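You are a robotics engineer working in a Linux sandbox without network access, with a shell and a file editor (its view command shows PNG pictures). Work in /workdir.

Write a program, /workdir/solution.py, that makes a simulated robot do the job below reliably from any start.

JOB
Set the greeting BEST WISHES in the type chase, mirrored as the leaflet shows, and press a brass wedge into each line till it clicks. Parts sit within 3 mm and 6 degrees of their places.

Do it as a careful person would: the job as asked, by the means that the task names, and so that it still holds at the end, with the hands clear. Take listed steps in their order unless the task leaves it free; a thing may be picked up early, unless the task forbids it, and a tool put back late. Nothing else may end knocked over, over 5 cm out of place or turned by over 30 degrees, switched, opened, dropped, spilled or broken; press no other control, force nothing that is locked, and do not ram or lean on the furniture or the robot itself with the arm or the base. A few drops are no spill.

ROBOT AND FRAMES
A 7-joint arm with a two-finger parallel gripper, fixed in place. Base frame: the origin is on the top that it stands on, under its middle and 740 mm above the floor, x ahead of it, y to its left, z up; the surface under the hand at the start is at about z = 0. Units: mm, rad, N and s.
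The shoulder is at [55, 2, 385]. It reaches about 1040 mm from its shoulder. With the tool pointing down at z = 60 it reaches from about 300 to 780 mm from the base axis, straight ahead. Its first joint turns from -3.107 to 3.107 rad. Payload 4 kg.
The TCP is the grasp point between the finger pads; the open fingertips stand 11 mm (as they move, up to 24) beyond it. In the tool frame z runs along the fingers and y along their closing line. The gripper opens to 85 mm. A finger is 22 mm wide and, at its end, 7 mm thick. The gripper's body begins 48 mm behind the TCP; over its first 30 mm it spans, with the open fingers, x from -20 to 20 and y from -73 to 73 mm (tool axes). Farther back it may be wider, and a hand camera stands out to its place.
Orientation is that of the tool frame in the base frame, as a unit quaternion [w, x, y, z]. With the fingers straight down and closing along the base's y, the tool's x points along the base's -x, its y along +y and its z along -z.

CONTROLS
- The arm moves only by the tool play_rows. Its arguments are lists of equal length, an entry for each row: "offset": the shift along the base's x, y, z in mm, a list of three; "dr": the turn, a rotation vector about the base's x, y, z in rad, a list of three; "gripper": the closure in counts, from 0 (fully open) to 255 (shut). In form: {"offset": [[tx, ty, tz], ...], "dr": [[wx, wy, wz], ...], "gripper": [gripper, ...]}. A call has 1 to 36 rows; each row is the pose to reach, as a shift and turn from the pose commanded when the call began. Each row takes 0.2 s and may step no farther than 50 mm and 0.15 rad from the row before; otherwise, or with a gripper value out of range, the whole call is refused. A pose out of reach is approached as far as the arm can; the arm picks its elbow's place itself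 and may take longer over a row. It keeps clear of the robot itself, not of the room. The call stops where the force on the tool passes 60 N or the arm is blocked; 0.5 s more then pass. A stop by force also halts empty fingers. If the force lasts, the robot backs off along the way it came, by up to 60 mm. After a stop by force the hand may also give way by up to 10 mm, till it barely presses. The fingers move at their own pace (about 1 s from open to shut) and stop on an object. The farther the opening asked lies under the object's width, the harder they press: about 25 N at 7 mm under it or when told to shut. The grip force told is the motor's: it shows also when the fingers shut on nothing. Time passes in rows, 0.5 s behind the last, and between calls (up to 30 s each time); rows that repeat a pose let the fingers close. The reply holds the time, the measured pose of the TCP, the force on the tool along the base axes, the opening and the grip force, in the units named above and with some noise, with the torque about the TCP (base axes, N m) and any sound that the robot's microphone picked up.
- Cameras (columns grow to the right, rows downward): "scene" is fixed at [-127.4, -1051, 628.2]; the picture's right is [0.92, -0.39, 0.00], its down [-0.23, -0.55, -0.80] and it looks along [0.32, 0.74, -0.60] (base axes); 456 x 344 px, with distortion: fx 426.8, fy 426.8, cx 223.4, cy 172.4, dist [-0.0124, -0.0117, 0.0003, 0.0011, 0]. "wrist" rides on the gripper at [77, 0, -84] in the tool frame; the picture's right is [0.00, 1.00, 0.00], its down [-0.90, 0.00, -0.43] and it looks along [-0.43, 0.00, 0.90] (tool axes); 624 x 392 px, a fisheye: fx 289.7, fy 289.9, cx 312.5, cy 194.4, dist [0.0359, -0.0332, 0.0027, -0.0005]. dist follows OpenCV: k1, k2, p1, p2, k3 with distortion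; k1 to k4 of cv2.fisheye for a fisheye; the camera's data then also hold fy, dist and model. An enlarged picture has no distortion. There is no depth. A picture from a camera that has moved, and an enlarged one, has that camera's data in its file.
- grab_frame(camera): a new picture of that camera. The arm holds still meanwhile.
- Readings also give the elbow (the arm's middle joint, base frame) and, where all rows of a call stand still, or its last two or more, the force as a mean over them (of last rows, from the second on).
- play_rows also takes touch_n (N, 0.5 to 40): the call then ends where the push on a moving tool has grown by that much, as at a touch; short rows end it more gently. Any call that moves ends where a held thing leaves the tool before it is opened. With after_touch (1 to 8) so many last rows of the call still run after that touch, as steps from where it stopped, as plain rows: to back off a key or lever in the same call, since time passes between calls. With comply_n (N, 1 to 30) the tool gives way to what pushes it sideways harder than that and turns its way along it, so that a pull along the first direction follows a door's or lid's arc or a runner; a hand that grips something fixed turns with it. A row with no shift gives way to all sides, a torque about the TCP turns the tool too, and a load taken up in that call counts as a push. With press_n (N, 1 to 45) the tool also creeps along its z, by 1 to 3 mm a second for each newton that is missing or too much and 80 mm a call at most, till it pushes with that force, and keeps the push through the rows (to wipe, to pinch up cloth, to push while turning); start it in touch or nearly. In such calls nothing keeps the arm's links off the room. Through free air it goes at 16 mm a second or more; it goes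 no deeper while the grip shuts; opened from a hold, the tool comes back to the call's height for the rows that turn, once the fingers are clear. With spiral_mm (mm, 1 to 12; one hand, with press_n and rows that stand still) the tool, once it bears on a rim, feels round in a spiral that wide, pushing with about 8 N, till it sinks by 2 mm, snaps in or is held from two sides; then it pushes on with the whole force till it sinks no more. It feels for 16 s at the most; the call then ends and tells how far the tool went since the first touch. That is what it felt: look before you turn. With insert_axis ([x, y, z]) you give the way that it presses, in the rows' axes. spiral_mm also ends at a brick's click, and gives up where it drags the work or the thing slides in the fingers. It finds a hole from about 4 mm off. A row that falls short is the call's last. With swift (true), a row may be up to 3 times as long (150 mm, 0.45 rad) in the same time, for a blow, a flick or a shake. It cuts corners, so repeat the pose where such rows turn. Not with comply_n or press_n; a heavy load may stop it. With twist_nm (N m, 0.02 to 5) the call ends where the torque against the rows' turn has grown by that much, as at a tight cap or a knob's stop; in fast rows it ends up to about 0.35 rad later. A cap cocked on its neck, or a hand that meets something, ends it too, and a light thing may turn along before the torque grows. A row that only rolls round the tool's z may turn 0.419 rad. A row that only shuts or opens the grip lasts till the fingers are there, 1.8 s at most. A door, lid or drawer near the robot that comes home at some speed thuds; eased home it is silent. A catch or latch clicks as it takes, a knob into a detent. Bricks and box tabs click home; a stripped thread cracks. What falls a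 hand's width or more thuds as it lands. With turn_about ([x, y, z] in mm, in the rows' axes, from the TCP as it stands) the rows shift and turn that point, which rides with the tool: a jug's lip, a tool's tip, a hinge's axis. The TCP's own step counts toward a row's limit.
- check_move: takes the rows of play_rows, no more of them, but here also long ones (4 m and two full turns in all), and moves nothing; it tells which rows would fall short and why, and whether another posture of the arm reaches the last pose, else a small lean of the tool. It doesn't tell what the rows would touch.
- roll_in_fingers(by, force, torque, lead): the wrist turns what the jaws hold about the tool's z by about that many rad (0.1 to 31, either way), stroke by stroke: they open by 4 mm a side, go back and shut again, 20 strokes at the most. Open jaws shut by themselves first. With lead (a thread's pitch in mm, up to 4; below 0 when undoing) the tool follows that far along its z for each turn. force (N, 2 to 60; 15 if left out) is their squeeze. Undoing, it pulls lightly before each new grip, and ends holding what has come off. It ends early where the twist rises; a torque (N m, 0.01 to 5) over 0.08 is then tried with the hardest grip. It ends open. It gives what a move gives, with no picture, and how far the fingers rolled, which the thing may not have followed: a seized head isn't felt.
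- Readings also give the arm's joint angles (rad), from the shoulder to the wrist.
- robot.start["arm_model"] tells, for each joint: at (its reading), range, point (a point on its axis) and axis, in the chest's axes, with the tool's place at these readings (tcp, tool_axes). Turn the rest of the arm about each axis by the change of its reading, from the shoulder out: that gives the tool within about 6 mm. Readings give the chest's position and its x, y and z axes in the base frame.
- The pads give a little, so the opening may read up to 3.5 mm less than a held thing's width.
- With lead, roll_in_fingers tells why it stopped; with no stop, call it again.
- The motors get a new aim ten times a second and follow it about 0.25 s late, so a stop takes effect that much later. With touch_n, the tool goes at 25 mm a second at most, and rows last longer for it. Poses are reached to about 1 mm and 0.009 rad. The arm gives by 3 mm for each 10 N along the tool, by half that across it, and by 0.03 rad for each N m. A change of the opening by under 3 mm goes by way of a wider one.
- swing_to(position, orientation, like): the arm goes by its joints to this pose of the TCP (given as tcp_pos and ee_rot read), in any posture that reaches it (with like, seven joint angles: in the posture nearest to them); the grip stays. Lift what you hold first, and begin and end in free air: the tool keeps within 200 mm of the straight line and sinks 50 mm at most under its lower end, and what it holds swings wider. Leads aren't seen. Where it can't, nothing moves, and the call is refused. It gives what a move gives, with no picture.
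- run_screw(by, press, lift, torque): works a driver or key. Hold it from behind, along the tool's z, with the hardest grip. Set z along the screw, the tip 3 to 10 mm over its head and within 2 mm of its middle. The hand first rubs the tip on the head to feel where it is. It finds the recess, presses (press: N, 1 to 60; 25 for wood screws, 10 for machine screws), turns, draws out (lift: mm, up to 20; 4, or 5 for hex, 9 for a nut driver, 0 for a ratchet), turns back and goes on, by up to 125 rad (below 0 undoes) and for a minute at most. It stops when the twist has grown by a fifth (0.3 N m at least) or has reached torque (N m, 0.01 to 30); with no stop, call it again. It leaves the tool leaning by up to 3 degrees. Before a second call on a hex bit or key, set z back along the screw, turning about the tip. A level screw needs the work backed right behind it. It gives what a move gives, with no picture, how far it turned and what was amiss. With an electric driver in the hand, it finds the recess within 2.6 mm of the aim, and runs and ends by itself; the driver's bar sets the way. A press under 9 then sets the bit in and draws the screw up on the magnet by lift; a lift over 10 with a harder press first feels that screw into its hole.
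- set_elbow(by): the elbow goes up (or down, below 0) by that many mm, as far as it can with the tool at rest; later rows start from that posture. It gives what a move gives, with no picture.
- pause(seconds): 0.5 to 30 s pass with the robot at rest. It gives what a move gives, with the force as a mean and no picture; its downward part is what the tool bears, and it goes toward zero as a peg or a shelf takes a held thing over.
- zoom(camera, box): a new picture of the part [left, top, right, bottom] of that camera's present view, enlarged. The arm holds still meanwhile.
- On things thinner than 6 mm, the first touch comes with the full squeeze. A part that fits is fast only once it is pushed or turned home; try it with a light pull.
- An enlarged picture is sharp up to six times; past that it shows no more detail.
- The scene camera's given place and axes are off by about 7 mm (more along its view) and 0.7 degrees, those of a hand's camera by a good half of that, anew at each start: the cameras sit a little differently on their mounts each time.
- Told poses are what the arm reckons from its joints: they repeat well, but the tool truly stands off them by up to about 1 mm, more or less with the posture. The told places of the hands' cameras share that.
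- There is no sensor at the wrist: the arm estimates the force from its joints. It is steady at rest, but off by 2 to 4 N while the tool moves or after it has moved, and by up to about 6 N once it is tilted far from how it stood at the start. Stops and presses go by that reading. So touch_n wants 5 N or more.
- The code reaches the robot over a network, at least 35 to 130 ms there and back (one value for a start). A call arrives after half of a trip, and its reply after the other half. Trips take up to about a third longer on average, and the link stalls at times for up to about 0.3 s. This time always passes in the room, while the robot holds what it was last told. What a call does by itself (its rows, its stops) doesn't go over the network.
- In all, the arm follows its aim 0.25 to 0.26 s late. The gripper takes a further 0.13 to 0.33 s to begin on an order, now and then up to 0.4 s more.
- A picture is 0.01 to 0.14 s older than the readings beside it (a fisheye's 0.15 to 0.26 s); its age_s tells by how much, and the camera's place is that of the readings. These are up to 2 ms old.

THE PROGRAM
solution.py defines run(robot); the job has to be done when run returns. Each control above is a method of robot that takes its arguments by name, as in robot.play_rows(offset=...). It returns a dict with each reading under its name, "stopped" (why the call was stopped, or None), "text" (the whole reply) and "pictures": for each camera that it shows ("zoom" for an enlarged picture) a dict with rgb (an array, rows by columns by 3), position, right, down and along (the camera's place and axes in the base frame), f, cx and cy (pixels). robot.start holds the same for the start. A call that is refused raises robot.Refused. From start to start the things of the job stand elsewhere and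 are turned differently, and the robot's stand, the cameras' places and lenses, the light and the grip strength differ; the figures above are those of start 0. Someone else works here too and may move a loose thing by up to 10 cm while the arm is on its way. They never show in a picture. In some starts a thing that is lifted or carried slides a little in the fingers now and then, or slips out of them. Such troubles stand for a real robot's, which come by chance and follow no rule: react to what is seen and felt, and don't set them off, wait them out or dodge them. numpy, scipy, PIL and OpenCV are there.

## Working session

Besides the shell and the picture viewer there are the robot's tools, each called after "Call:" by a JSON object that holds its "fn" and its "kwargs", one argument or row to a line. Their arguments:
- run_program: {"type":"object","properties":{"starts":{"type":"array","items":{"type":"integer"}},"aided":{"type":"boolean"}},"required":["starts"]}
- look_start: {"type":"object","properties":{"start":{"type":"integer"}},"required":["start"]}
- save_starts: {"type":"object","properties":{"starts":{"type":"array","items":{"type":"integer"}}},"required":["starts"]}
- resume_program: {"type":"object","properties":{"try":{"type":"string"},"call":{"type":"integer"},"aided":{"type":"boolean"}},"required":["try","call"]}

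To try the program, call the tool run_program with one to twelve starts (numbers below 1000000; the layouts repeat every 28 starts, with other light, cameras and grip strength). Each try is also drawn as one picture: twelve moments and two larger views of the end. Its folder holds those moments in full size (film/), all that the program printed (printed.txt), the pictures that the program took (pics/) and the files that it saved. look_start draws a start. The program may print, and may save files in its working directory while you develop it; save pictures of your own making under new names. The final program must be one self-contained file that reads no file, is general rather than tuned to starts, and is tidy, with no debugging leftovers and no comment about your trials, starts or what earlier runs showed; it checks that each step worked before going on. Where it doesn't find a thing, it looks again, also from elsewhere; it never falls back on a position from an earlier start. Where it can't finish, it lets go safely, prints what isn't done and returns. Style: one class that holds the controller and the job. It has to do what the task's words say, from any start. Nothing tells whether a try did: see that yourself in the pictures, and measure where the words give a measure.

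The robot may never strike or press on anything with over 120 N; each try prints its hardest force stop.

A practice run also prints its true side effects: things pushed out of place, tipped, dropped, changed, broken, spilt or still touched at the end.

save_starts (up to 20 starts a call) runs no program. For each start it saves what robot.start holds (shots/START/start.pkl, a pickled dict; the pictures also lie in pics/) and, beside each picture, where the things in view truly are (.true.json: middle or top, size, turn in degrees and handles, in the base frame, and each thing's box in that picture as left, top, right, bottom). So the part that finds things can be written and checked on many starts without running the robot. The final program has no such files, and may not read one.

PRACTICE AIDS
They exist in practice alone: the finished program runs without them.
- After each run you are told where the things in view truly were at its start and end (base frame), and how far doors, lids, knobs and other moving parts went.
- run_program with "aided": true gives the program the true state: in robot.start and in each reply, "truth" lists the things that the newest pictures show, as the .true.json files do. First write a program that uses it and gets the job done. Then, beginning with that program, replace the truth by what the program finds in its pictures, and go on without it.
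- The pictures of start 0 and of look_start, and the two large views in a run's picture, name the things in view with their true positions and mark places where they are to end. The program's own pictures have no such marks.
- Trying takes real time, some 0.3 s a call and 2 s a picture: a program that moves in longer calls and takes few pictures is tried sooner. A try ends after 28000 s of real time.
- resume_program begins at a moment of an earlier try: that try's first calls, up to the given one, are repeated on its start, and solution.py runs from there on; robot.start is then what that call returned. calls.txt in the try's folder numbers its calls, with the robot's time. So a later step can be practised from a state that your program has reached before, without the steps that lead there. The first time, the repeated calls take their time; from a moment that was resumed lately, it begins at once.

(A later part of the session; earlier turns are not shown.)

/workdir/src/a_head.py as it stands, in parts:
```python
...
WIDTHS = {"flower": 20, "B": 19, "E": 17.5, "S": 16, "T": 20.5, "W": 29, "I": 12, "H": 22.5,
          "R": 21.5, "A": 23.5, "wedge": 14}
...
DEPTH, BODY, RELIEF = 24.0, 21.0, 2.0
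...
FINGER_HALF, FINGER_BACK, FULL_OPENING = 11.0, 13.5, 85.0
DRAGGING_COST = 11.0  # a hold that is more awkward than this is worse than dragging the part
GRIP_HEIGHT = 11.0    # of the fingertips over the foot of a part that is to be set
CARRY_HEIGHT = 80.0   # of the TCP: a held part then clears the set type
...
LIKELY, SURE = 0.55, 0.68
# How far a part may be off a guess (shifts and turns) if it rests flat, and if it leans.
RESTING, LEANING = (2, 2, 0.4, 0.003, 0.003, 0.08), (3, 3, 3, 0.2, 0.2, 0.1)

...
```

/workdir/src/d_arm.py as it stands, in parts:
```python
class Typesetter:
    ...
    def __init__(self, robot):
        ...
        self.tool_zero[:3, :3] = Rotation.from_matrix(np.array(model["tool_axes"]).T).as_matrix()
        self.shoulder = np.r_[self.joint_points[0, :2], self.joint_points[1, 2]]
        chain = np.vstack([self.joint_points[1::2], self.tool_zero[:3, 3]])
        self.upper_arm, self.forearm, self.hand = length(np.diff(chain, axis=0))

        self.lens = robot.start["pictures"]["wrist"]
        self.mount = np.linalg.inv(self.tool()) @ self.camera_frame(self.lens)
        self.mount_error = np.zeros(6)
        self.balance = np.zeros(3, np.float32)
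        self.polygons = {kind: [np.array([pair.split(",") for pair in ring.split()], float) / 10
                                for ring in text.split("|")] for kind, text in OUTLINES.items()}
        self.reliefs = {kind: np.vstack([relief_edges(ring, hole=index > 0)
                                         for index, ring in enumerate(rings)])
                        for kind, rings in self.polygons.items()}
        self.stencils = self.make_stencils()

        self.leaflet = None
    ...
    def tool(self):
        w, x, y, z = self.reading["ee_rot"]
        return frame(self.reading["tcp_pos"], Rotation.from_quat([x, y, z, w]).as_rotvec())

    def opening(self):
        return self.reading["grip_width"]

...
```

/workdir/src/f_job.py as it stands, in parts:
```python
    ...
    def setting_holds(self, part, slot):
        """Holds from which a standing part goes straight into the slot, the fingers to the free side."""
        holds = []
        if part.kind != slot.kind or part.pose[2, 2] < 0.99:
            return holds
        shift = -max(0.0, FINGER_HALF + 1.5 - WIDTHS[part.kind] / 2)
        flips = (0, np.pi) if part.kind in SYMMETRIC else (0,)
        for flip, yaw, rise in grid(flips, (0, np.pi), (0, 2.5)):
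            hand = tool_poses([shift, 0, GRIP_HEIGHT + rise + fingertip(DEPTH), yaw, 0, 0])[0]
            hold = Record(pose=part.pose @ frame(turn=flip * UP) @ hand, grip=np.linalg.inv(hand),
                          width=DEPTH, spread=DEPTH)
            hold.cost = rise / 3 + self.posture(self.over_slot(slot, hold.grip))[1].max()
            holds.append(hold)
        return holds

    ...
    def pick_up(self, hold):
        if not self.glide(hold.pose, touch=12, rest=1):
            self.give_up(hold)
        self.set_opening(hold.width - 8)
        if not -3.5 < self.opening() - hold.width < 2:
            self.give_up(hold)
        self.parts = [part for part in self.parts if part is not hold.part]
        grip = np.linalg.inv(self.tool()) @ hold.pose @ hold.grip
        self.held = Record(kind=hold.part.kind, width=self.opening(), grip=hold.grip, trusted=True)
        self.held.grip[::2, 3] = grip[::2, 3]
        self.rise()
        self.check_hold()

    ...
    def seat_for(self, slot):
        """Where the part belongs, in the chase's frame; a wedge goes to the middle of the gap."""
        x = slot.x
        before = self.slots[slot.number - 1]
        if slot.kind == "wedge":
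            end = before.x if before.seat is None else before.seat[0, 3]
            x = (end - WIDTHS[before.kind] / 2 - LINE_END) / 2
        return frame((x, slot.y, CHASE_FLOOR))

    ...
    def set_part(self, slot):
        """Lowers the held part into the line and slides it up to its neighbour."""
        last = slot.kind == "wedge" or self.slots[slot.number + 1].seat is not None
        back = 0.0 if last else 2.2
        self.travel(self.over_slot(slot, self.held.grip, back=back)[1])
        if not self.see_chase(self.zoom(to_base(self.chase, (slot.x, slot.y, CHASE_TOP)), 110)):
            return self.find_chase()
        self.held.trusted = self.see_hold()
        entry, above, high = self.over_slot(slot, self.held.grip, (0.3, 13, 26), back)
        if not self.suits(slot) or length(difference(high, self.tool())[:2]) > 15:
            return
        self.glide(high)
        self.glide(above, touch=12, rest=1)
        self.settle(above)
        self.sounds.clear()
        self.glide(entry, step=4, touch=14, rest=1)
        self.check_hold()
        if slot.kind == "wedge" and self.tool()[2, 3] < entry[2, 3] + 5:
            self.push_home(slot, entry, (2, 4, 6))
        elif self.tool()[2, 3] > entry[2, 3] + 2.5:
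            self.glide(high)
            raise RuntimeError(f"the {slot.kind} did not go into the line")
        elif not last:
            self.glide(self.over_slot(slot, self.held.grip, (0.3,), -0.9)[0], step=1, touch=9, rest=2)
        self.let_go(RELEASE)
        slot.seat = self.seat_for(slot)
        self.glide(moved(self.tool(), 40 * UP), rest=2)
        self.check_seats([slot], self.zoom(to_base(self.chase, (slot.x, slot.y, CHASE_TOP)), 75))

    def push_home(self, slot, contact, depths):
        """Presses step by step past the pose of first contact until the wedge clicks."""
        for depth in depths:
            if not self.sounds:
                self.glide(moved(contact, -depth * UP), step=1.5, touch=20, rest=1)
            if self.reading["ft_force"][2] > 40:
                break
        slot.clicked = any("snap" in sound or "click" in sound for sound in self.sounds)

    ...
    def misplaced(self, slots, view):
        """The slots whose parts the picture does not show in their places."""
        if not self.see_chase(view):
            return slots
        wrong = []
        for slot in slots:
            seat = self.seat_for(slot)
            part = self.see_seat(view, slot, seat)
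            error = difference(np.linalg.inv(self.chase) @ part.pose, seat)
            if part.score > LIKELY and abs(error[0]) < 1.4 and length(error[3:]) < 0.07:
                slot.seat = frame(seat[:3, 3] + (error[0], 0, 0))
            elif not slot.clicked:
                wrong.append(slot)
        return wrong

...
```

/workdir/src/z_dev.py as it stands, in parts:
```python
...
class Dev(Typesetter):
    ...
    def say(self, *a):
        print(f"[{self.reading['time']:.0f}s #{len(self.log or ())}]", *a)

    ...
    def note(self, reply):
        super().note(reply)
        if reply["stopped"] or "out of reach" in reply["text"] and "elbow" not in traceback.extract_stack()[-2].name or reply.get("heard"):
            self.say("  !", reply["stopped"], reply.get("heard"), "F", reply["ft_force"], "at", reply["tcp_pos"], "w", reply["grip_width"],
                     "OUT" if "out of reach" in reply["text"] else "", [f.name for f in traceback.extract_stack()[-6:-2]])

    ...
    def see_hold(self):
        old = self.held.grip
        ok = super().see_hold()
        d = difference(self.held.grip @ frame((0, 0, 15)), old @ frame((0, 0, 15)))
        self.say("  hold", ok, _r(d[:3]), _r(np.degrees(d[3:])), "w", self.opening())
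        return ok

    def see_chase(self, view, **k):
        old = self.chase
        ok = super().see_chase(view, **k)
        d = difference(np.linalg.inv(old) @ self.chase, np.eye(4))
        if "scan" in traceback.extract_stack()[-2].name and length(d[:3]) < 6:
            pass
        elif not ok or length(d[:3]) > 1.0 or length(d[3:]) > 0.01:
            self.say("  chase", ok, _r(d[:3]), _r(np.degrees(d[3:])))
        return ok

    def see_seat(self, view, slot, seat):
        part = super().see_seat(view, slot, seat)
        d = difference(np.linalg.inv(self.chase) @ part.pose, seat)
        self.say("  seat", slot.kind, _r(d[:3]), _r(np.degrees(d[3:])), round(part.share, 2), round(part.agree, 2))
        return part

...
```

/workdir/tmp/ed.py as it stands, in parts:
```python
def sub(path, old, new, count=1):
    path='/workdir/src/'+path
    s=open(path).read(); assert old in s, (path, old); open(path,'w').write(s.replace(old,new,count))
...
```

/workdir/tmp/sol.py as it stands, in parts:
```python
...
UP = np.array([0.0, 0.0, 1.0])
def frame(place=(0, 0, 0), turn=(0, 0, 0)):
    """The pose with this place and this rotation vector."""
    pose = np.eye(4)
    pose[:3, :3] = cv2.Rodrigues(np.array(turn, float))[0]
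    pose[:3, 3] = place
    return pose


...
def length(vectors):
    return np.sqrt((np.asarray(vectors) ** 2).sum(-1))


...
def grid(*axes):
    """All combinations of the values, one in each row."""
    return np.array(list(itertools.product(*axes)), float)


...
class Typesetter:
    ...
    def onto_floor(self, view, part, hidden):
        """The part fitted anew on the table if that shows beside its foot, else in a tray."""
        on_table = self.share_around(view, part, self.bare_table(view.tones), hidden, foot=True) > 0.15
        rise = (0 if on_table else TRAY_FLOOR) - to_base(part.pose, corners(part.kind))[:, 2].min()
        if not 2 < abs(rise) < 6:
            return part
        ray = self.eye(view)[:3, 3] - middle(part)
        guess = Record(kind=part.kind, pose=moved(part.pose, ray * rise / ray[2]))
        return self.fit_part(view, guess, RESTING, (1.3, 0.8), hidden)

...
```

```bash
cd /workdir; cut -c1-170 runs/011_start1/dev.txt | head -90
```

```text
[26s #6] calibrate True [-3.2, 2.28, 1.78] [0.13, 0.27, 0.1] [501.2, 209.1, 0.0] yaw -48.2 tilt 0.0 balance [-0.01, -0.08, 0.0]
[32s #7] leaflet [632.0, -6.9, 0.0] yaw -138.0 tilt 0.0 -> [637.3, 1.7, 0.0] yaw -135.5 tilt 0.0 6.0
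[61s #60] parts A:0.82 E:0.78 H:0.77 S:0.71 wedge:0.81 wedge:0.76 B:0.80 S:0.75 R:0.74 S:0.72 None:0.00 None:0.00 E:0.74 flower:0.80 I:0.73 W:0.80 flower:0.82 T:0.80
[68s #61] pick flower [694.4, 292.4, 3.5] yaw 53.9 tilt 0.4 score 0.86 cost 0.2 open 40 tool [54.0, -0.0, -0.0]
[78s #62]   chase True [-3.4, 3.2, 0.7] [-0.0, -0.1, 0.6]
[78s #63]   hold True [1.3, -0.8, -0.7] [0.1, 0.7, -0.0] w 23.9
[89s #64]   seat flower [-1.0, -0.3, 0.1] [0.1, -0.7, -0.2] 0.77 0.89
[95s #65] pick B [503.5, 45.5, -0.5] yaw 50.9 tilt 0.5 score 0.83 cost 0.2 open 40 tool [51.0, -0.0, -0.0]
[107s #67]   hold True [1.2, -0.6, -0.8] [-0.0, 1.3, 0.0] w 23.9
[117s #68]   seat B [0.3, -0.3, -0.5] [-0.1, -1.0, -0.1] 0.82 0.86
[122s #69] pick E [658.1, 348.1, 2.7] yaw 139.7 tilt 0.2 score 0.8 cost 0.3 open 40 tool [-40.0, 0.0, -0.0]
[134s #70]   chase True [1.3, -0.4, 0.3] [0.0, 0.1, -0.1]
[134s #71]   hold True [0.8, -0.9, -0.9] [0.0, 0.9, 0.0] w 23.9
[144s #72]   seat E [0.5, -0.0, 0.2] [-0.0, -0.6, 0.0] 0.78 0.86
[151s #73] pick S [470.6, 101.0, -0.2] yaw -165.2 tilt 0.2 score 0.79 cost 0.3 open 40 tool [15.0, -0.0, -0.0]
[161s #75]   hold True [0.1, -0.6, 0.7] [-0.1, 1.7, 0.1] w 23.9
[172s #76]   seat S [-0.1, -0.3, 0.5] [0.2, -0.6, -0.4] 0.8 0.86
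[176s #77] pick T [587.2, 370.2, 2.6] yaw -53.2 tilt 0.1 score 0.83 cost 0.3 open 40 tool [127.0, 0.0, -0.0]
[184s #79]   hold True [0.3, -0.5, -1.1] [-0.0, 1.0, -0.0] w 23.9
[192s #80]   seat T [-0.2, -0.3, 0.6] [0.2, -0.6, -0.1] 0.8 0.89
[198s #81] pick flower [316.8, 169.9, -1.0] yaw -153.1 tilt 0.3 score 0.86 cost 0.8 open 40 tool [27.0, -0.0, -0.0]
[207s #82]   chase True [-0.9, -0.2, 0.5] [0.0, -0.1, -0.0]
[207s #83]   hold True [1.6, -0.8, -1.5] [0.1, 0.9, -0.0] w 23.9
[219s #84]   seat flower [0.0, -0.3, -0.4] [-0.0, -1.1, 0.1] 0.75 0.91
[222s #85]   seat flower [-0.2, -0.2, 0.3] [-0.0, -0.1, 0.2] 0.8 0.9
[222s #85]   seat B [-0.1, -0.3, -0.3] [-0.1, 0.1, 0.4] 0.75 0.87
[222s #85]   seat E [0.0, -0.0, 0.2] [-0.1, -0.2, -0.3] 0.74 0.84
[222s #85]   seat S [-0.0, -0.2, -0.3] [-0.0, 0.0, -0.2] 0.76 0.82
[222s #85]   seat T [0.0, -0.2, 0.4] [0.1, 0.3, -0.0] 0.74 0.89
[222s #85]   seat flower [0.0, -0.3, -0.2] [0.0, -0.1, 0.0] 0.78 0.9
[228s #86] pick wedge [587.2, 61.7, -1.3] yaw -74.5 tilt 0.3 score 0.93 cost 0.3 open 40 tool [-74.0, 0.0, 0.0]
[237s #88]   hold True [1.0, -0.7, -1.2] [0.0, 1.6, 0.0] w 23.9
[244s #88]   ! None snap F [1.6, 4.0, 0.0] at [477.0, 271.0, 44.1] w 23.9  ['step', 'set_part', 'push_home', 'glide']
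[248s #89]   seat wedge [0.1, -0.0, -1.0] [0.1, -2.2, -0.1] 0.88 0.99
[254s #90] pick W [718.6, 349.1, 2.9] yaw -141.7 tilt 0.6 score 0.84 cost 4.7 open 40 tool [38.0, 10.0, -1.0]
[260s #90] put_down W
[260s #91]   hold True [1.2, -0.6, -0.4] [0.1, 0.3, -0.1] w 23.9
[263s #93]   hold True [0.1, -0.0, -0.1] [0.0, 0.1, -0.0] w 23.9
[272s #94] pick W [459.2, 378.7, -0.5] yaw -135.3 tilt 0.2 score 0.82 cost 0.2 open 40 tool [45.0, 0.0, -0.0]
[281s #95]   chase True [1.0, -0.5, -0.0] [-0.0, 0.1, -0.1]
[281s #96]   hold True [1.5, -0.6, -0.8] [-0.0, -0.4, -0.0] w 23.9
[292s #97]   seat W [0.0, -0.2, 0.1] [0.0, 0.3, -0.0] 0.78 0.87
[299s #98] pick I [430.5, 132.4, -1.2] yaw -84.0 tilt 0.2 score 0.83 cost 0.5 open 40 tool [96.0, -0.0, 0.0]
[309s #99]   chase True [-1.5, 0.6, -0.2] [0.0, -0.1, -0.1]
[309s #100]   hold True [1.6, -0.8, -2.0] [0.0, 0.3, 0.0] w 23.9
[309s #100] put_down I
[309s #101]   hold True [0.2, -0.0, -0.4] [0.0, -0.3, 0.0] w 23.9
[314s #103]   hold True [-0.3, 0.1, 0.5] [-0.0, -0.1, 0.0] w 23.9
[322s #104] pick I [358.4, 179.0, -0.6] yaw -45.2 tilt 0.2 score 0.82 cost 0.8 open 40 tool [-45.0, -0.0, -0.0]
[330s #106]   hold True [1.0, -0.8, -2.0] [0.0, 0.2, -0.0] w 23.9
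[330s #106] put_down I
[330s #107]   hold True [-0.0, -0.1, 0.1] [0.0, -0.1, -0.0] w 23.9
[332s #109]   hold True [-0.3, 0.1, 0.4] [0.0, -0.2, 0.0] w 23.9
[340s #110] pick I [359.5, 179.8, -0.6] yaw -45.2 tilt 0.2 score 0.82 cost 0.8 open 40 tool [-45.0, -0.0, -0.0]
[348s #112]   hold True [0.5, -0.7, -1.3] [0.0, 0.6, -0.0] w 23.9
[358s #113]   seat I [-1.3, -0.1, 0.2] [0.1, 0.0, -0.1] 0.89 0.84
[376s #117] pick S [384.2, -160.4, -0.4] yaw 14.4 tilt 0.3 score 0.8 cost 3.0 open 40 tool [14.0, -0.0, -0.0]
[385s #118]   chase True [1.8, -1.0, 0.3] [-0.0, 0.0, 0.1]
[385s #119]   hold True [1.1, -0.6, -0.7] [-0.0, 1.0, -0.0] w 23.9
[387s #119]   ! stopped in row 2: the force on the tool changed by as much as was asked; the commanded pose now lies on the row's line, as far along as the tool got None 
[396s #120]   seat S [-1.1, -0.1, -0.1] [0.0, -0.3, -0.3] 0.8 0.85
[402s #121] pick H [620.2, 104.4, -0.7] yaw 48.7 tilt 0.2 score 0.84 cost 0.2 open 40 tool [49.0, -0.0, -0.0]
[412s #123]   hold True [0.8, -0.6, 0.0] [-0.0, 1.3, -0.0] w 23.9
[421s #124]   seat H [-0.0, -0.2, -0.1] [0.0, -0.2, -0.1] 0.82 0.86
[426s #125] pick E [276.1, 44.4, 3.3] yaw 56.7 tilt 0.1 score 0.84 cost 7.6 open 34 tool [-33.0, -20.0, -0.0]
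[432s #125] put_down E
[432s #126]   hold True [0.2, -0.6, -1.0] [-0.0, 0.5, 0.0] w 17.5
[434s #128]   hold True [0.1, -0.0, -0.1] [-0.0, 0.2, 0.0] w 17.5
[445s #129] pick E [359.4, 177.1, -0.4] yaw 59.6 tilt 0.2 score 0.81 cost 0.7 open 40 tool [60.0, -0.0, 0.0]
[455s #131]   hold True [1.3, -0.7, -0.6] [-0.0, 0.7, 0.0] w 23.9
[464s #132]   seat E [-0.0, -0.1, 0.2] [0.1, 0.2, -0.0] 0.78 0.84
[471s #133] pick S [874.2, 172.6, -0.1] yaw 88.6 tilt 0.2 score 0.84 cost 7.6 open 33 tool [-21.0, 30.0, -0.0]
[477s #133] put_down S
[477s #134]   hold True [-1.1, -0.5, -0.2] [0.0, -2.3, -0.1] w 16.0
[482s #136]   hold True [-0.2, -0.1, 0.3] [0.0, 0.5, -0.0] w 16.0
[493s #137] pick S [459.1, 377.2, -0.4] yaw 74.6 tilt 0.5 score 0.8 cost 0.2 open 40 tool [75.0, -0.0, 0.0]
[506s #139]   hold True [1.3, -0.6, -0.4] [-0.0, 0.9, -0.0] w 23.9
[516s #140]   seat S [-0.2, -0.2, -0.4] [0.0, -0.8, -0.0] 0.82 0.85
[520s #141]   seat W [-0.0, -0.1, -0.1] [0.0, -0.0, 0.2] 0.72 0.86
[520s #141]   seat I [0.1, 0.4, 0.2] [-0.1, -0.3, -0.0] 0.71 0.86
[520s #141]   seat S [0.0, -0.2, -0.1] [-0.0, -0.1, -0.7] 0.75 0.84
[520s #141]   seat H [0.2, -0.3, -0.1] [-0.1, -0.3, -0.1] 0.79 0.86
[520s #141]   seat E [0.2, -0.3, 0.2] [-0.1, 0.0, -0.7] 0.78 0.85
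[520s #141]   seat S [-0.4, -0.2, -0.3] [0.1, -0.1, -0.1] 0.83 0.82
[525s #142] pick wedge [621.4, 264.9, 3.1] yaw 21.8 tilt 0.1 score 0.87 cost 1.0 open 40 tool [22.0, 0.0, 0.0]
[534s #144]   hold True [0.5, -0.7, -0.6] [-0.0, 1.2, -0.1] w 23.9
[542s #144]   ! None snap F [0.0, 0.8, 4.0] at [442.6, 241.7, 47.5] w 23.9  ['step', 'set_part', 'push_home', 'glide']
[545s #145]   seat wedge [-0.1, 0.0, -0.0] [-0.0, -0.6, -0.4] 0.86 0.97
[548s #146]   seat flower [-0.2, -0.1, 0.2] [0.1, -0.1, 0.3] 0.8 0.88
[548s #146]   seat B [-0.1, -0.1, -0.2] [0.2, 0.1, -0.1] 0.76 0.84
```

View /workdir/runs/011_start1/film.png

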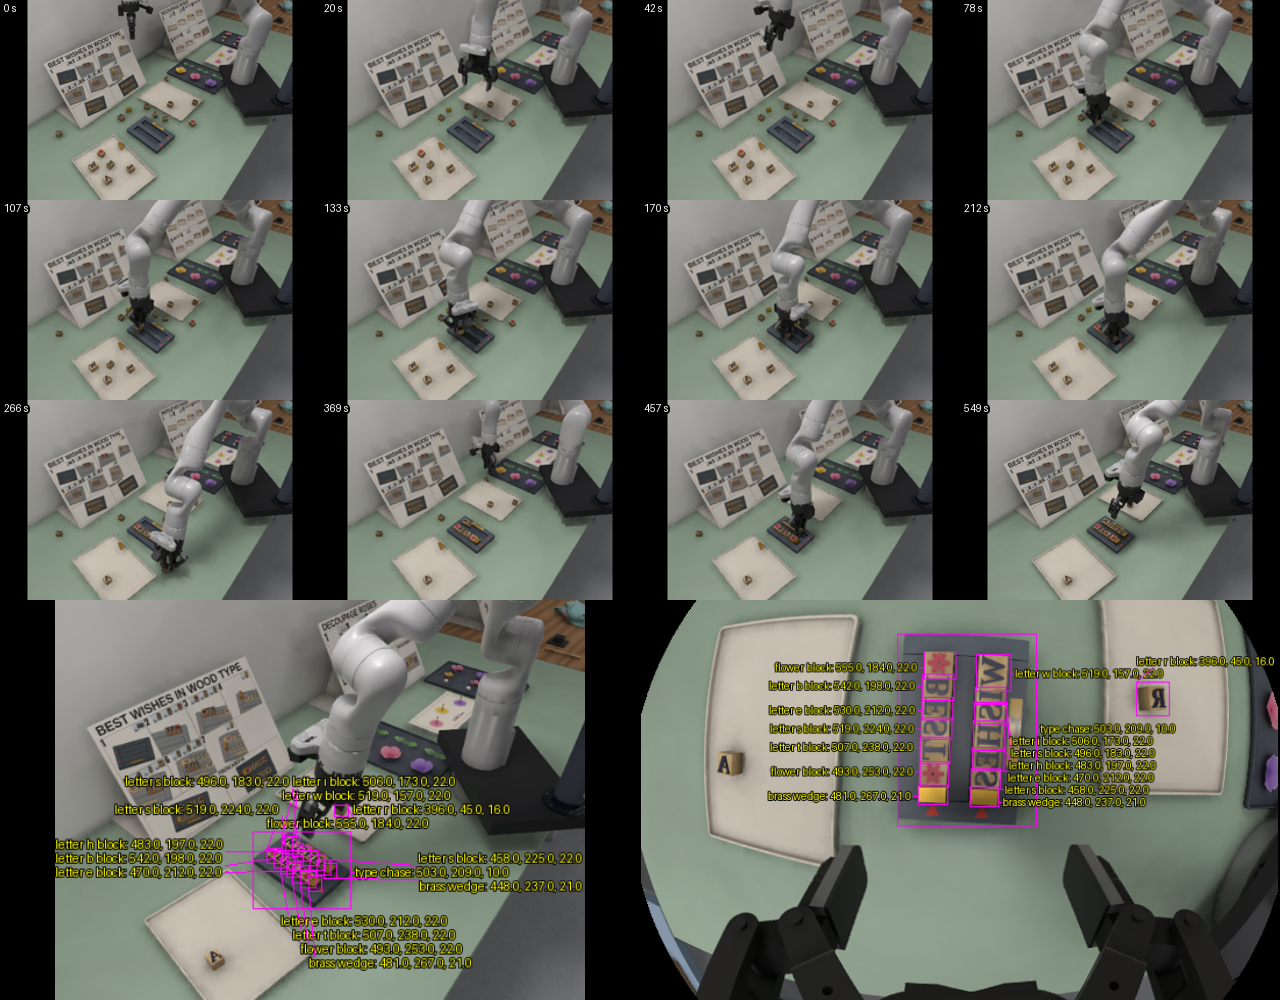

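```bash
cd /workdir && cp -r src tmp/src_v1 && cat runs/011_start1/printed.txt | tail -5; grep -v -e ' seat ' -e ' hold True' runs/011_start23/dev.txt | cut -c1-150
```

```text
END setbacks 0 open 0
[19s #6] calibrate True [-1.56, 1.08, -6.82] [0.37, 0.05, -0.25] [266.4, -268.7, 0.4] yaw -176.5 tilt 0.0 balance [0.02, -0.06, 0.0]
[23s #7] leaflet [452.0, -305.0, 0.0] yaw -90.0 tilt 0.0 -> [444.1, -308.4, -0.0] yaw -89.9 tilt 0.0 6.0
[50s #60] parts T:0.83 E:0.79 flower:0.79 wedge:0.69 B:0.73 R:0.76 I:0.81 wedge:0.85 S:0.73 flower:0.79 S:0.74 E:0.77 W:0.80 H:0.75 S:0.74 A:0.80
[57s #61] pick flower [398.8, -302.3, -0.3] yaw 161.1 tilt 0.1 score 0.83 cost 0.7 open 40 tool [-19.0, -0.0, 0.0]
[65s #62]   chase True [1.0, 0.2, 0.5] [0.0, 0.1, -0.0]
[80s #65] pick B [127.7, -309.3, -0.7] yaw -128.0 tilt 0.2 score 0.83 cost 1.5 open 40 tool [52.0, -0.0, 0.0]
[106s #69] pick E [327.3, -584.1, 2.8] yaw -157.8 tilt 0.1 score 0.82 cost 0.7 open 40 tool [22.0, -0.0, 0.0]
[114s #71] put_down E
[124s #75] pick E [260.3, -400.3, -0.7] yaw -179.9 tilt 0.1 score 0.81 cost 0.7 open 40 tool [0.0, -0.0, -0.0]
[146s #79] pick S [424.5, -560.0, -0.0] yaw -176.1 tilt 0.1 score 0.81 cost 0.6 open 40 tool [4.0, -0.0, 0.0]
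[170s #83] pick T [502.4, 11.4, -0.4] yaw -79.9 tilt 0.1 score 0.83 cost 0.6 open 40 tool [100.0, -0.0, -0.0]
[194s #87] pick flower [375.8, -550.8, 3.0] yaw -59.3 tilt 0.2 score 0.85 cost 1.2 open 40 tool [-59.0, -0.0, -0.0]
[225s #92] pick wedge [64.8, -620.9, -0.6] yaw -94.4 tilt 0.0 score 0.94 cost 0.3 open 40 tool [-94.0, 0.0, 0.0]
[244s #94]   ! None snap F [-0.1, -0.3, 7.9] at [329.9, -287.6, 44.2] w 23.9  ['step', 'set_part', 'push_home', 'glide']
[253s #96] pick W [100.2, -410.2, -0.5] yaw 73.6 tilt 0.2 score 0.83 cost 1.0 open 40 tool [-106.0, -0.0, -0.0]
[277s #100] pick I [278.5, -541.1, 2.7] yaw 153.0 tilt 0.6 score 0.85 cost 0.9 open 40 tool [-27.0, -1.0, 0.0]
[286s #101]   chase True [-1.3, 0.6, 0.0] [0.0, 0.0, 0.3]
[297s #103]   chase True [1.1, -0.6, -0.1] [-0.0, -0.0, -0.3]
[302s #104] pick S [38.2, -515.1, -0.4] yaw 144.0 tilt 0.3 score 0.81 cost 0.9 open 40 tool [-36.0, -0.0, -0.0]
[325s #108] pick H [387.7, -139.1, 3.2] yaw 179.4 tilt 0.1 score 0.79 cost 2.0 open 40 tool [-1.0, 0.0, 0.0]
[346s #112] pick E [350.3, 56.3, -0.5] yaw -128.5 tilt 0.1 score 0.8 cost 1.3 open 40 tool [52.0, -0.0, -0.0]
[370s #116] pick S [269.9, -105.7, 3.2] yaw -17.3 tilt 0.3 score 0.83 cost 5.2 open 40 tool [-17.0, -20.0, 0.0]
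[376s #116] put_down S
[388s #120] pick S [280.6, -400.2, -0.3] yaw -15.3 tilt 0.2 score 0.82 cost 0.8 open 40 tool [-15.0, -0.0, -0.0]
[424s #125] pick wedge [441.3, -65.4, -0.9] yaw -76.2 tilt 0.0 score 0.95 cost 0.9 open 40 tool [-76.0, 0.0, 0.0]
[432s #126]   chase True [1.0, 0.8, -0.3] [0.0, 0.0, 0.0]
[441s #127]   ! None snap F [-1.0, 0.2, 11.3] at [327.6, -242.9, 43.6] w 23.9  ['step', 'set_part', 'push_home', 'glide']
Both lines are set and their wedges have clicked.
[449s #129] END setbacks 0 open 0 cpu 22
```

```bash
cd /workdir/tmp && python3 - <<'EOF'
from ed import *
sub('a_head.py','RESTING, LEANING = (2, 2, 0.4,','RESTING, LEANING = (2, 2, 0.15,')
sub('a_head.py','GRIP_HEIGHT = 11.0 ','GRIP_HEIGHT = 12.0 ')
sub('e_sight.py','        if not 2 < abs(rise) < 6:','        if not 0.3 < abs(rise) < 6:')
sub('f_job.py','shift = -max(0.0, FINGER_HALF + 1.5 - WIDTHS[part.kind] / 2)','shift = -max(0.0, FINGER_HALF + 2.3 - WIDTHS[part.kind] / 2)')
sub('f_job.py','''            hold = Record(pose=part.pose @ frame(turn=flip * UP) @ hand, grip=np.linalg.inv(hand),
                          width=DEPTH, spread=DEPTH)''','''            hold = Record(pose=part.pose @ frame(turn=flip * UP) @ hand @ frame(self.aim_error),
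                          grip=np.linalg.inv(hand), width=DEPTH, spread=DEPTH)''')
sub('f_job.py','for flip, yaw, rise in grid(flips, (0, np.pi), (0, 2.5)):','for flip, yaw, rise in grid(flips, (0, np.pi), (0, 2)):')
sub('d_arm.py','''        self.balance = np.zeros''','''        self.aim_error = np.zeros(3)
        self.balance = np.zeros''')
sub('f_job.py','''        grip = np.linalg.inv(self.tool()) @ hold.pose @ hold.grip
        self.held = Record(kind=hold.part.kind, width=self.opening(), grip=hold.grip, trusted=True)
        self.held.grip[::2, 3] = grip[::2, 3]
''','''        self.held = Record(kind=hold.part.kind, width=self.opening(), grip=hold.grip, trusted=True,
                           aim=hold.grip)
''')
sub('f_job.py','''        back = 0.0 if last else 2.2
''','''        before = self.slots[slot.number - 1]
        slack = 0.0 if slot.first or before.seat is None else max(0.0, before.x - before.seat[0, 3])
        back = 0.0 if last else 2.2 + slack
''')
sub('f_job.py','''        self.held.trusted = self.see_hold()
''','''        self.held.trusted = self.see_hold()
        self.learn_aim()
''')
sub('f_job.py','''    def push_home(''','''    def learn_aim(self):
        """Corrects later holds by a share of how far the held part sits off where it was meant to."""
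        if self.held.aim is not None:
            miss = (self.held.grip - self.held.aim)[:3, 3] * (1, 0, 1)
            if length(miss) < 4:
                self.aim_error = np.clip(self.aim_error + 0.4 * miss, -3, 3)
            self.held.aim = None

    def push_home(''')
sub('f_job.py','''            if part.score > LIKELY and abs(error[0]) < 1.4 and length(error[3:]) < 0.07:''','''            if part.score > LIKELY and abs(error[0]) < 2.8 and length(error[3:]) < 0.07:''')
sub('z_dev.py','''            self.say("  !", reply["stopped"], reply.get''','''            self.say("  !", str(reply["stopped"]).replace("the force on the tool changed by as much as was asked; the commanded pose now lies on the row's line, as far along as the tool got", "touch"), reply.get''')
sub('z_dev.py','''        self.say("  hold", ok,''','''        if not ok or length(d[:3]) > 2 or length(d[3:]) > 0.05:
          self.say("  hold", ok,''')
sub('z_dev.py','''        self.say("  seat", slot.kind,''','''        if part.score < 0.66 or length(d[:3]) > 1.2 or length(d[3:]) > 0.04:
          self.say("  seat", slot.kind,''')
sub('z_dev.py','length(d[:3]) > 1.0 or length(d[3:]) > 0.01','length(d[:3]) > 2.5 or length(d[3:]) > 0.015')
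EOF
cd .. && python3 build.py dev && cp solution.py tmp/sol.py && cat > tmp/show.sh <<'EOF'
#!/bin/bash
# unusual lines of the dev logs
for d in "$@"; do echo "== $d"; grep -v -E 'calibrate True|\] leaflet .* 6.0$|pick .* cost [0-3]\.[0-9] |None snap|Both lines|\] parts ' /workdir/runs/$d/dev.txt | sed -E "s/\['step', //; s/'//g" | cut -c1-175 | head -${N:-40}; done
EOF
chmod +x tmp/show.sh
```

```text
/workdir/solution.py 1910 lines
```

Call:
{"fn": "run_program", "kwargs": {
  "starts": [19,11,24,27]
}}

```text
start 19: the program ran to its end; ended at 506 s after 409 calls; force stops 0; side effects: none; picture: runs/012_start19/film.png
truly, at the start (base frame, mm): type chase middle [449.0, 229.0, 10.0], turned 126.0 degrees; flower block middle [435.0, 454.0, 12.0], turned -83.0 degrees; letter b block middle [488.0, 434.0, 12.0], turned -167.0 degrees; letter e block middle [353.0, 452.0, 12.0], turned -87.0 degrees; letter s block middle [688.0, 189.0, 16.0], turned 26.0 degrees; letter t block middle [279.0, 361.0, 16.0], turned -112.0 degrees; flower block middle [692.0, 260.0, 16.0], turned -64.0 degrees; letter w block middle [173.0, 370.0, 16.0], turned -122.0 degrees; letter i block middle [369.0, 401.0, 12.0], turned -147.0 degrees; letter s block middle [399.0, 359.0, 12.0], turned -60.0 degrees; letter h block middle [238.0, 285.0, 16.0], turned 74.0 degrees; letter e block middle [669.0, 593.0, 12.0], turned 20.0 degrees; letter s block middle [516.0, 387.0, 12.0], turned -81.0 degrees; brass wedge middle [69.0, 373.0, 11.0], turned 82.0 degrees; brass wedge middle [473.0, 367.0, 11.0], turned 144.0 degrees; letter a block middle [198.0, 298.0, 16.0], turned -2.0 degrees
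truly, at the end (base frame, mm): type chase middle [449.0, 229.0, 10.0], turned 126.0 degrees; flower block middle [399.0, 260.0, 22.0], turned 126.0 degrees; letter b block middle [410.0, 244.0, 22.0], turned 126.0 degrees; letter e block middle [421.0, 229.0, 22.0], turned 126.0 degrees; letter s block middle [491.0, 209.0, 22.0], turned 126.0 degrees; letter t block middle [441.0, 201.0, 22.0], turned 126.0 degrees; flower block middle [453.0, 184.0, 22.0], turned -54.0 degrees; letter w block middle [438.0, 282.0, 22.0], turned 126.0 degrees; letter i block middle [450.0, 265.0, 22.0], turned 126.0 degrees; letter s block middle [431.0, 215.0, 22.0], turned 126.0 degrees; letter h block middle [469.0, 239.0, 22.0], turned 126.0 degrees; letter e block middle [481.0, 223.0, 22.0], turned 126.0 degrees; letter s block middle [458.0, 254.0, 22.0], turned 126.0 degrees; brass wedge middle [501.0, 196.0, 21.0], turned -54.0 degrees; brass wedge middle [464.0, 169.0, 21.0], turned -54.0 degrees; cream type tray middle [240.0, 328.0, 6.0], turned 0.0 degrees
END setbacks 0 open 0

start 11: the program ran to its end; ended at 1980 s after 1474 calls; force stops 0; side effects: none; picture: runs/012_start11/film.png
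truly, at the start (base frame, mm): type chase middle [227.0, -466.0, 10.0], turned -82.0 degrees; flower block middle [225.0, -177.0, 16.0], turned 29.0 degrees; letter b block middle [109.0, -752.0, 16.0], turned 31.0 degrees; letter e block middle [79.0, -440.0, 12.0], turned 129.0 degrees; letter s block middle [241.0, -663.0, 16.0], turned 138.0 degrees; letter t block middle [345.0, -187.0, 12.0], turned -140.0 degrees; flower block middle [124.0, -479.0, 12.0], turned -50.0 degrees; letter w block middle [225.0, -312.0, 16.0], turned 117.0 degrees; letter i block middle [26.0, -674.0, 16.0], turned 13.0 degrees; letter s block middle [-5.0, -478.0, 12.0], turned 18.0 degrees; letter h block middle [251.0, -92.0, 12.0], turned 141.0 degrees; letter e block middle [432.0, -717.0, 12.0], turned 43.0 degrees; letter s block middle [121.0, -431.0, 12.0], turned 17.0 degrees; brass wedge middle [142.0, -242.0, 15.0], turned -118.0 degrees; brass wedge middle [-37.0, -424.0, 11.0], turned 153.0 degrees; greeting leaflet middle [435.0, -454.0, 133.0], turned -93.0 degrees
truly, at the end (base frame, mm): type chase middle [227.0, -466.0, 10.0], turned -82.0 degrees; flower block middle [245.0, -425.0, 22.0], turned 98.0 degrees; letter b block middle [254.0, -498.0, 22.0], turned -82.0 degrees; letter e block middle [252.0, -480.0, 22.0], turned -82.0 degrees; letter s block middle [241.0, -663.0, 16.0], turned 138.0 degrees; letter t block middle [248.0, -445.0, 22.0], turned -82.0 degrees; flower block middle [257.0, -517.0, 22.0], turned -82.0 degrees; letter w block middle [100.0, -441.0, 12.0], turned 105.0 degrees; letter i block middle [26.0, -674.0, 16.0], turned 13.0 degrees; letter s block middle [-5.0, -478.0, 12.0], turned 18.0 degrees; letter h block middle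 [251.0, -92.0, 12.0], turned 141.0 degrees; letter e block middle [432.0, -717.0, 12.0], turned 43.0 degrees; letter s block middle [250.0, -463.0, 22.0], turned -82.0 degrees; brass wedge middle [142.0, -242.0, 15.0], turned -118.0 degrees; brass wedge middle [242.0, -407.0, 21.0], turned 97.0 degrees; greeting leaflet middle [435.0, -454.0, 133.0], turned -93.0 degrees
END setbacks 10 open 7

start 24: the program ran to its end; ended at 251 s after 187 calls; force stops 0; side effects: none; picture: runs/012_start24/film.png
truly, at the start (base frame, mm): type chase middle [408.0, -268.0, 10.0], turned 49.0 degrees; flower block middle [243.0, -98.0, 16.0], turned -144.0 degrees; letter b block middle [487.0, -366.0, 16.0], turned -57.0 degrees; letter e block middle [320.0, -26.0, 16.0], turned -174.0 degrees; letter s block middle [323.0, -419.0, 12.0], turned 15.0 degrees; letter t block middle [218.0, 135.0, 12.0], turned -115.0 degrees; flower block middle [259.0, -307.0, 12.0], turned 31.0 degrees; letter w block middle [228.0, -368.0, 12.0], turned -132.0 degrees; letter i block middle [465.0, -117.0, 12.0], turned 173.0 degrees; letter s block middle [309.0, -365.0, 12.0], turned 128.0 degrees; letter h block middle [133.0, 46.0, 12.0], turned 10.0 degrees; letter e block middle [730.0, -302.0, 12.0], turned -93.0 degrees; letter s block middle [543.0, -209.0, 12.0], turned -46.0 degrees; brass wedge middle [297.0, -244.0, 11.0], turned -111.0 degrees; brass wedge middle [692.0, -421.0, 11.0], turned 156.0 degrees; letter r block middle [520.0, -382.0, 16.0], turned -37.0 degrees
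truly, at the end (base frame, mm): type chase middle [408.0, -268.0, 10.0], turned 49.0 degrees; flower block middle [243.0, -98.0, 16.0], turned -144.0 degrees; letter b block middle [414.0, -227.0, 22.0], turned 49.0 degrees; letter e block middle [402.0, -241.0, 22.0], turned 49.0 degrees; letter s block middle [323.0, -419.0, 12.0], turned 15.0 degrees; letter t block middle [341.0, 180.0, 12.0], turned -165.0 degrees; flower block middle [427.0, -213.0, 22.0], turned 49.0 degrees; letter w block middle [228.0, -368.0, 12.0], turned -132.0 degrees; letter i block middle [465.0, -117.0, 12.0], turned 173.0 degrees; letter s block middle [391.0, -253.0, 22.0], turned 49.0 degrees; letter h block middle [133.0, 46.0, 12.0], turned 10.0 degrees; letter e block middle [730.0, -302.0, 12.0], turned -93.0 degrees; letter s block middle [543.0, -209.0, 12.0], turned -46.0 degrees; brass wedge middle [297.0, -244.0, 11.0], turned -111.0 degrees; brass wedge middle [692.0, -421.0, 11.0], turned 156.0 degrees; cream type tray middle [260.0, -79.0, 6.0], turned -45.0 degrees
END setbacks 46 open 10

start 27: the program ran to its end; ended at 618 s after 489 calls; force stops 0; side effects: none; picture: runs/012_start27/film.png
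truly, at the start (base frame, mm): type chase middle [223.0, -483.0, 10.0], turned 171.0 degrees; flower block middle [360.0, -407.0, 12.0], turned -143.0 degrees; letter b block middle [39.0, -575.0, 12.0], turned 117.0 degrees; letter e block middle [243.0, -285.0, 16.0], turned 90.0 degrees; letter s block middle [185.0, -721.0, 16.0], turned -26.0 degrees; letter t block middle [503.0, -169.0, 12.0], turned 84.0 degrees; flower block middle [494.0, -768.0, 12.0], turned 143.0 degrees; letter w block middle [360.0, -460.0, 12.0], turned -86.0 degrees; letter i block middle [380.0, -641.0, 16.0], turned -105.0 degrees; letter s block middle [34.0, -503.0, 12.0], turned 11.0 degrees; letter h block middle [340.0, -84.0, 12.0], turned -2.0 degrees; letter e block middle [505.0, -699.0, 12.0], turned 121.0 degrees; letter s block middle [169.0, -382.0, 12.0], turned -178.0 degrees; brass wedge middle [365.0, -355.0, 11.0], turned -66.0 degrees; brass wedge middle [298.0, -685.0, 15.0], turned 179.0 degrees; greeting leaflet middle [533.0, -445.0, 133.0], turned -90.0 degrees
truly, at the end (base frame, mm): type chase middle [223.0, -483.0, 10.0], turned 171.0 degrees; flower block middle [165.0, -496.0, 22.0], turned 171.0 degrees; letter b block middle [185.0, -499.0, 22.0], turned 171.0 degrees; letter e block middle [203.0, -502.0, 22.0], turned 171.0 degrees; letter s block middle [266.0, -468.0, 22.0], turned 170.0 degrees; letter t block middle [237.0, -508.0, 22.0], turned 171.0 degrees; flower block middle [257.0, -511.0, 22.0], turned 170.0 degrees; letter w block middle [177.0, -453.0, 22.0], turned 171.0 degrees; letter i block middle [197.0, -456.0, 22.0], turned 171.0 degrees; letter s block middle [219.0, -505.0, 22.0], turned 171.0 degrees; letter h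 block middle [230.0, -462.0, 22.0], turned 171.0 degrees; letter e block middle [250.0, -465.0, 22.0], turned 170.0 degrees; letter s block middle [211.0, -458.0, 22.0], turned 171.0 degrees; brass wedge middle [275.0, -514.0, 21.0], turned -10.0 degrees; brass wedge middle [283.0, -470.0, 21.0], turned -10.0 degrees; letter r block middle [248.0, -645.0, 16.0], turned -82.0 degrees
END setbacks 1 open 0
```

```bash
cd /workdir; tmp/show.sh 012_start{19,11,24,27}
```

```text
== 012_start19
[328s #104] pick H [238.2, 284.5, 3.8] yaw 73.9 tilt 0.1 score 0.79 cost 4.6 open 38 tool [164.0, 10.0, -0.0]
[334s #104] put_down H
[378s #112] drag E [668.7, 593.5, -0.1] yaw 19.5 tilt 0.2 pull [62.5, -108.3, 0.0] tool [10.0, 20.0, 48.0]
[403s #121] pick E [725.0, 484.0, -0.0] yaw 23.9 tilt 0.1 score 0.8 cost 5.1 open 40 tool [24.0, 30.0, 0.0]
[408s #121] put_down E
[491s #136]   hold True [-0.4, -0.4, 2.2] [-0.0, 1.2, -0.1] w 24.0
[500s #137]   seat wedge [-2.7, -0.1, 1.4] [-0.0, 0.4, 0.2] 0.94 0.99
[506s #138] END setbacks 0 open 0 cpu 34
== 012_start11
[87s #64] pick B [109.5, -751.8, 3.9] yaw 30.4 tilt 0.1 score 0.83 cost 4.4 open 35 tool [-60.0, 10.0, -0.0]
[93s #64] put_down B
[161s #72]   ! stopped in row 21: the held thing left the tool; the commanded pose is now the measured one None F [-0.9, -0.1, 0.9] at [250.7, -471.7, 80.7] w 16.1  [attempt, 
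Setback: the E slipped out of the fingers
Setback: the hand finds no room at the E
Setback: the hand finds no room at the E
Setback: the E is not where it was
Setback: the hand finds no room at the E
Setback: the hand finds no room at the E
Setback: the hand finds no room at the E
Setback: the hand finds no room at the E
[260s #92] pick E [215.1, -455.8, 21.0] yaw -84.1 tilt 90.0 score 0.73 cost 26.7 open 34 tool [-174.0, -10.0, 0.0]
[265s #92] put_down E
Setback: the hand finds no room at the E
[298s #102] pick E [130.5, -536.6, 11.8] yaw -74.5 tilt 90.1 score 0.78 cost 5.7 open 34 tool [-165.0, -30.0, -0.0]
[304s #102] put_down E
[327s #106] pick E [130.4, -537.6, 12.1] yaw -75.0 tilt 90.2 score 0.77 cost 5.6 open 34 tool [-165.0, -30.0, -0.0]
[333s #106] put_down E
[355s #110] pick E [130.5, -537.6, 12.1] yaw -74.9 tilt 90.1 score 0.77 cost 5.5 open 34 tool [-165.0, -30.0, -0.0]
[361s #110] put_down E
[384s #114] pick E [132.2, -537.4, 11.9] yaw -75.2 tilt 90.3 score 0.79 cost 5.6 open 34 tool [-165.0, -30.0, -0.0]
[390s #114] put_down E
[414s #118] pick E [131.1, -538.0, 11.9] yaw -75.9 tilt 90.1 score 0.81 cost 5.7 open 34 tool [-166.0, -30.0, -0.0]
[420s #118] put_down E
[420s #119]   hold True [1.3, 0.3, -2.1] [0.0, -1.9, -0.1] w 17.6
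[443s #122] pick E [130.5, -537.3, 12.1] yaw -75.1 tilt 90.1 score 0.77 cost 5.6 open 34 tool [-165.0, -30.0, -0.0]
[449s #122] put_down E
[472s #126] pick E [131.3, -537.2, 12.1] yaw -75.2 tilt 90.1 score 0.79 cost 5.5 open 34 tool [-165.0, -30.0, 0.0]
[478s #126] put_down E
[501s #130] pick E [131.4, -537.4, 12.4] yaw -75.2 tilt 90.5 score 0.76 cost 5.4 open 34 tool [-165.0, -30.0, -0.0]
[507s #130] put_down E
[530s #134] pick E [131.0, -537.4, 12.3] yaw -74.8 tilt 90.1 score 0.75 cost 5.5 open 34 tool [-165.0, -30.0, -0.0]
[536s #134] put_down E
[559s #138] pick E [130.5, -537.5, 12.2] yaw -75.4 tilt 90.4 score 0.76 cost 5.5 open 34 tool [-165.0, -30.0, 0.0]
[564s #138] put_down E
[587s #142] pick E [130.6, -536.9, 11.8] yaw -75.2 tilt 90.0 score 0.79 cost 5.7 open 34 tool [-165.0, -30.0, 0.0]
[592s #142] put_down E
[602s #145]   ! stopped in row 3: touch None F [0.3, 2.6, 3.7] at [110.7, -523.9, 21.7] w 17.6  put_down, put_down, glide]
[645s #149] unwind [-0.935, 0.932, 0.433, 1.606, 2.604, -0.742, -2.962]
[718s #158] pick flower [225.2, -176.0, 3.8] yaw 28.7 tilt 0.0 score 0.82 cost 6.1 open 36 tool [-61.0, -20.0, 0.0]
== 012_start24
[173s #77] pick T [218.5, 134.1, 0.1] yaw -115.3 tilt 0.0 score 0.86 cost 5.3 open 36 tool [155.0, 30.0, 0.0]
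[179s #77] put_down T
[189s #80]   ! stopped in row 3: touch None F [2.9, -1.7, 3.8] at [342.9, 170.4, 30.9] w 20.5  put_down, put_down, glide]
[208s #81] unwind [0.408, 0.744, -0.22, 2.231, -2.435, -0.23, 2.136]
Setback: there is no clear way
[208s #81] unwind [0.408, 0.744, -0.22, 2.231, -2.435, -0.23, 2.136]
Setback: there is no clear way
[208s #81] unwind [0.408, 0.744, -0.22, 2.231, -2.435, -0.23, 2.136]
Setback: there is no clear way
[208s #81] unwind [0.408, 0.744, -0.22, 2.231, -2.435, -0.23, 2.136]
Setback: there is no clear way
[208s #81] unwind [0.408, 0.744, -0.22, 2.231, -2.435, -0.23, 2.136]
Setback: there is no clear way
[208s #81] unwind [0.408, 0.744, -0.22, 2.231, -2.435, -0.23, 2.136]
Setback: there is no clear way
[208s #81] unwind [0.408, 0.744, -0.22, 2.231, -2.435, -0.23, 2.136]
Setback: there is no clear way
[208s #81] unwind [0.408, 0.744, -0.22, 2.231, -2.435, -0.23, 2.136]
Setback: there is no clear way
[208s #81] unwind [0.408, 0.744, -0.22, 2.231, -2.435, -0.23, 2.136]
Setback: there is no clear way
[208s #81] unwind [0.408, 0.744, -0.22, 2.231, -2.435, -0.23, 2.136]
Setback: there is no clear way
[208s #81] unwind [0.408, 0.744, -0.22, 2.231, -2.435, -0.23, 2.136]
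Setback: there is no clear way
[208s #81] unwind [0.408, 0.744, -0.22, 2.231, -2.435, -0.23, 2.136]
Setback: there is no clear way
[208s #81] unwind [0.408, 0.744, -0.22, 2.231, -2.435, -0.23, 2.136]
Setback: there is no clear way
[208s #81] unwind [0.408, 0.744, -0.22, 2.231, -2.435, -0.23, 2.136]
Setback: there is no clear way
[208s #81] unwind [0.408, 0.744, -0.22, 2.231, -2.435, -0.23, 2.136]
Setback: there is no clear way
[208s #81] unwind [0.408, 0.744, -0.22, 2.231, -2.435, -0.23, 2.136]
Setback: there is no clear way
[208s #81] unwind [0.408, 0.744, -0.22, 2.231, -2.435, -0.23, 2.136]
Setback: there is no clear way
[208s #81] unwind [0.408, 0.744, -0.22, 2.231, -2.435, -0.23, 2.136]
Setback: there is no clear way
[208s #81] unwind [0.408, 0.744, -0.22, 2.231, -2.435, -0.23, 2.136]
== 012_start27
[121s #79]   hold True [-0.0, 0.1, 2.1] [-0.0, 1.0, 0.0] w 24.0
[149s #83]   hold True [-0.1, 0.2, 4.0] [-0.0, -1.3, 0.1] w 24.0
[173s #85] pick T [503.5, -168.8, -0.2] yaw 84.0 tilt 0.2 score 0.79 cost 4.5 open 40 tool [84.0, -10.0, -0.0]
[180s #85] put_down T
[228s #93] pick flower [495.9, -767.8, -0.1] yaw 142.8 tilt 0.2 score 0.83 cost 5.6 open 40 tool [-37.0, 50.0, 0.0]
[234s #93] put_down flower
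[299s #105]   seat wedge [-2.5, 0.1, 1.3] [-0.1, 0.1, -0.3] 0.96 0.99
[314s #106]   ! stopped in row 14: the held thing left the tool; the commanded pose is now the measured one None F [0.6, 0.7, 0.2] at [191.9, -453.8, 80.8] w 16.3  [attempt, s
Setback: the W slipped out of the fingers
[331s #113] pick W [264.2, -457.7, 17.3] yaw -159.1 tilt 24.0 score 0.74 cost 6.0 open 45 tool [-69.0, -0.0, 13.0]
[337s #113] put_down W
[465s #133] drag E [506.7, -698.7, -0.2] yaw 120.8 tilt 0.2 pull [-70.7, -70.7, 0.0] tool [-110.0, 10.0, 48.0]
[493s #140] pick E [435.3, -763.2, -0.0] yaw 124.4 tilt 0.1 score 0.85 cost 5.2 open 40 tool [-56.0, 30.0, -0.0]
[499s #140] put_down E
[540s #148] pick S [185.0, -720.9, 3.8] yaw -25.8 tilt 0.1 score 0.79 cost 5.6 open 40 tool [-26.0, 10.0, -0.0]
[546s #148] put_down S
[614s #160]   seat wedge [-0.7, 0.2, 2.0] [-0.2, -2.3, -0.2] 0.89 0.97
[617s #161] END setbacks 1 open 0 cpu 40
```

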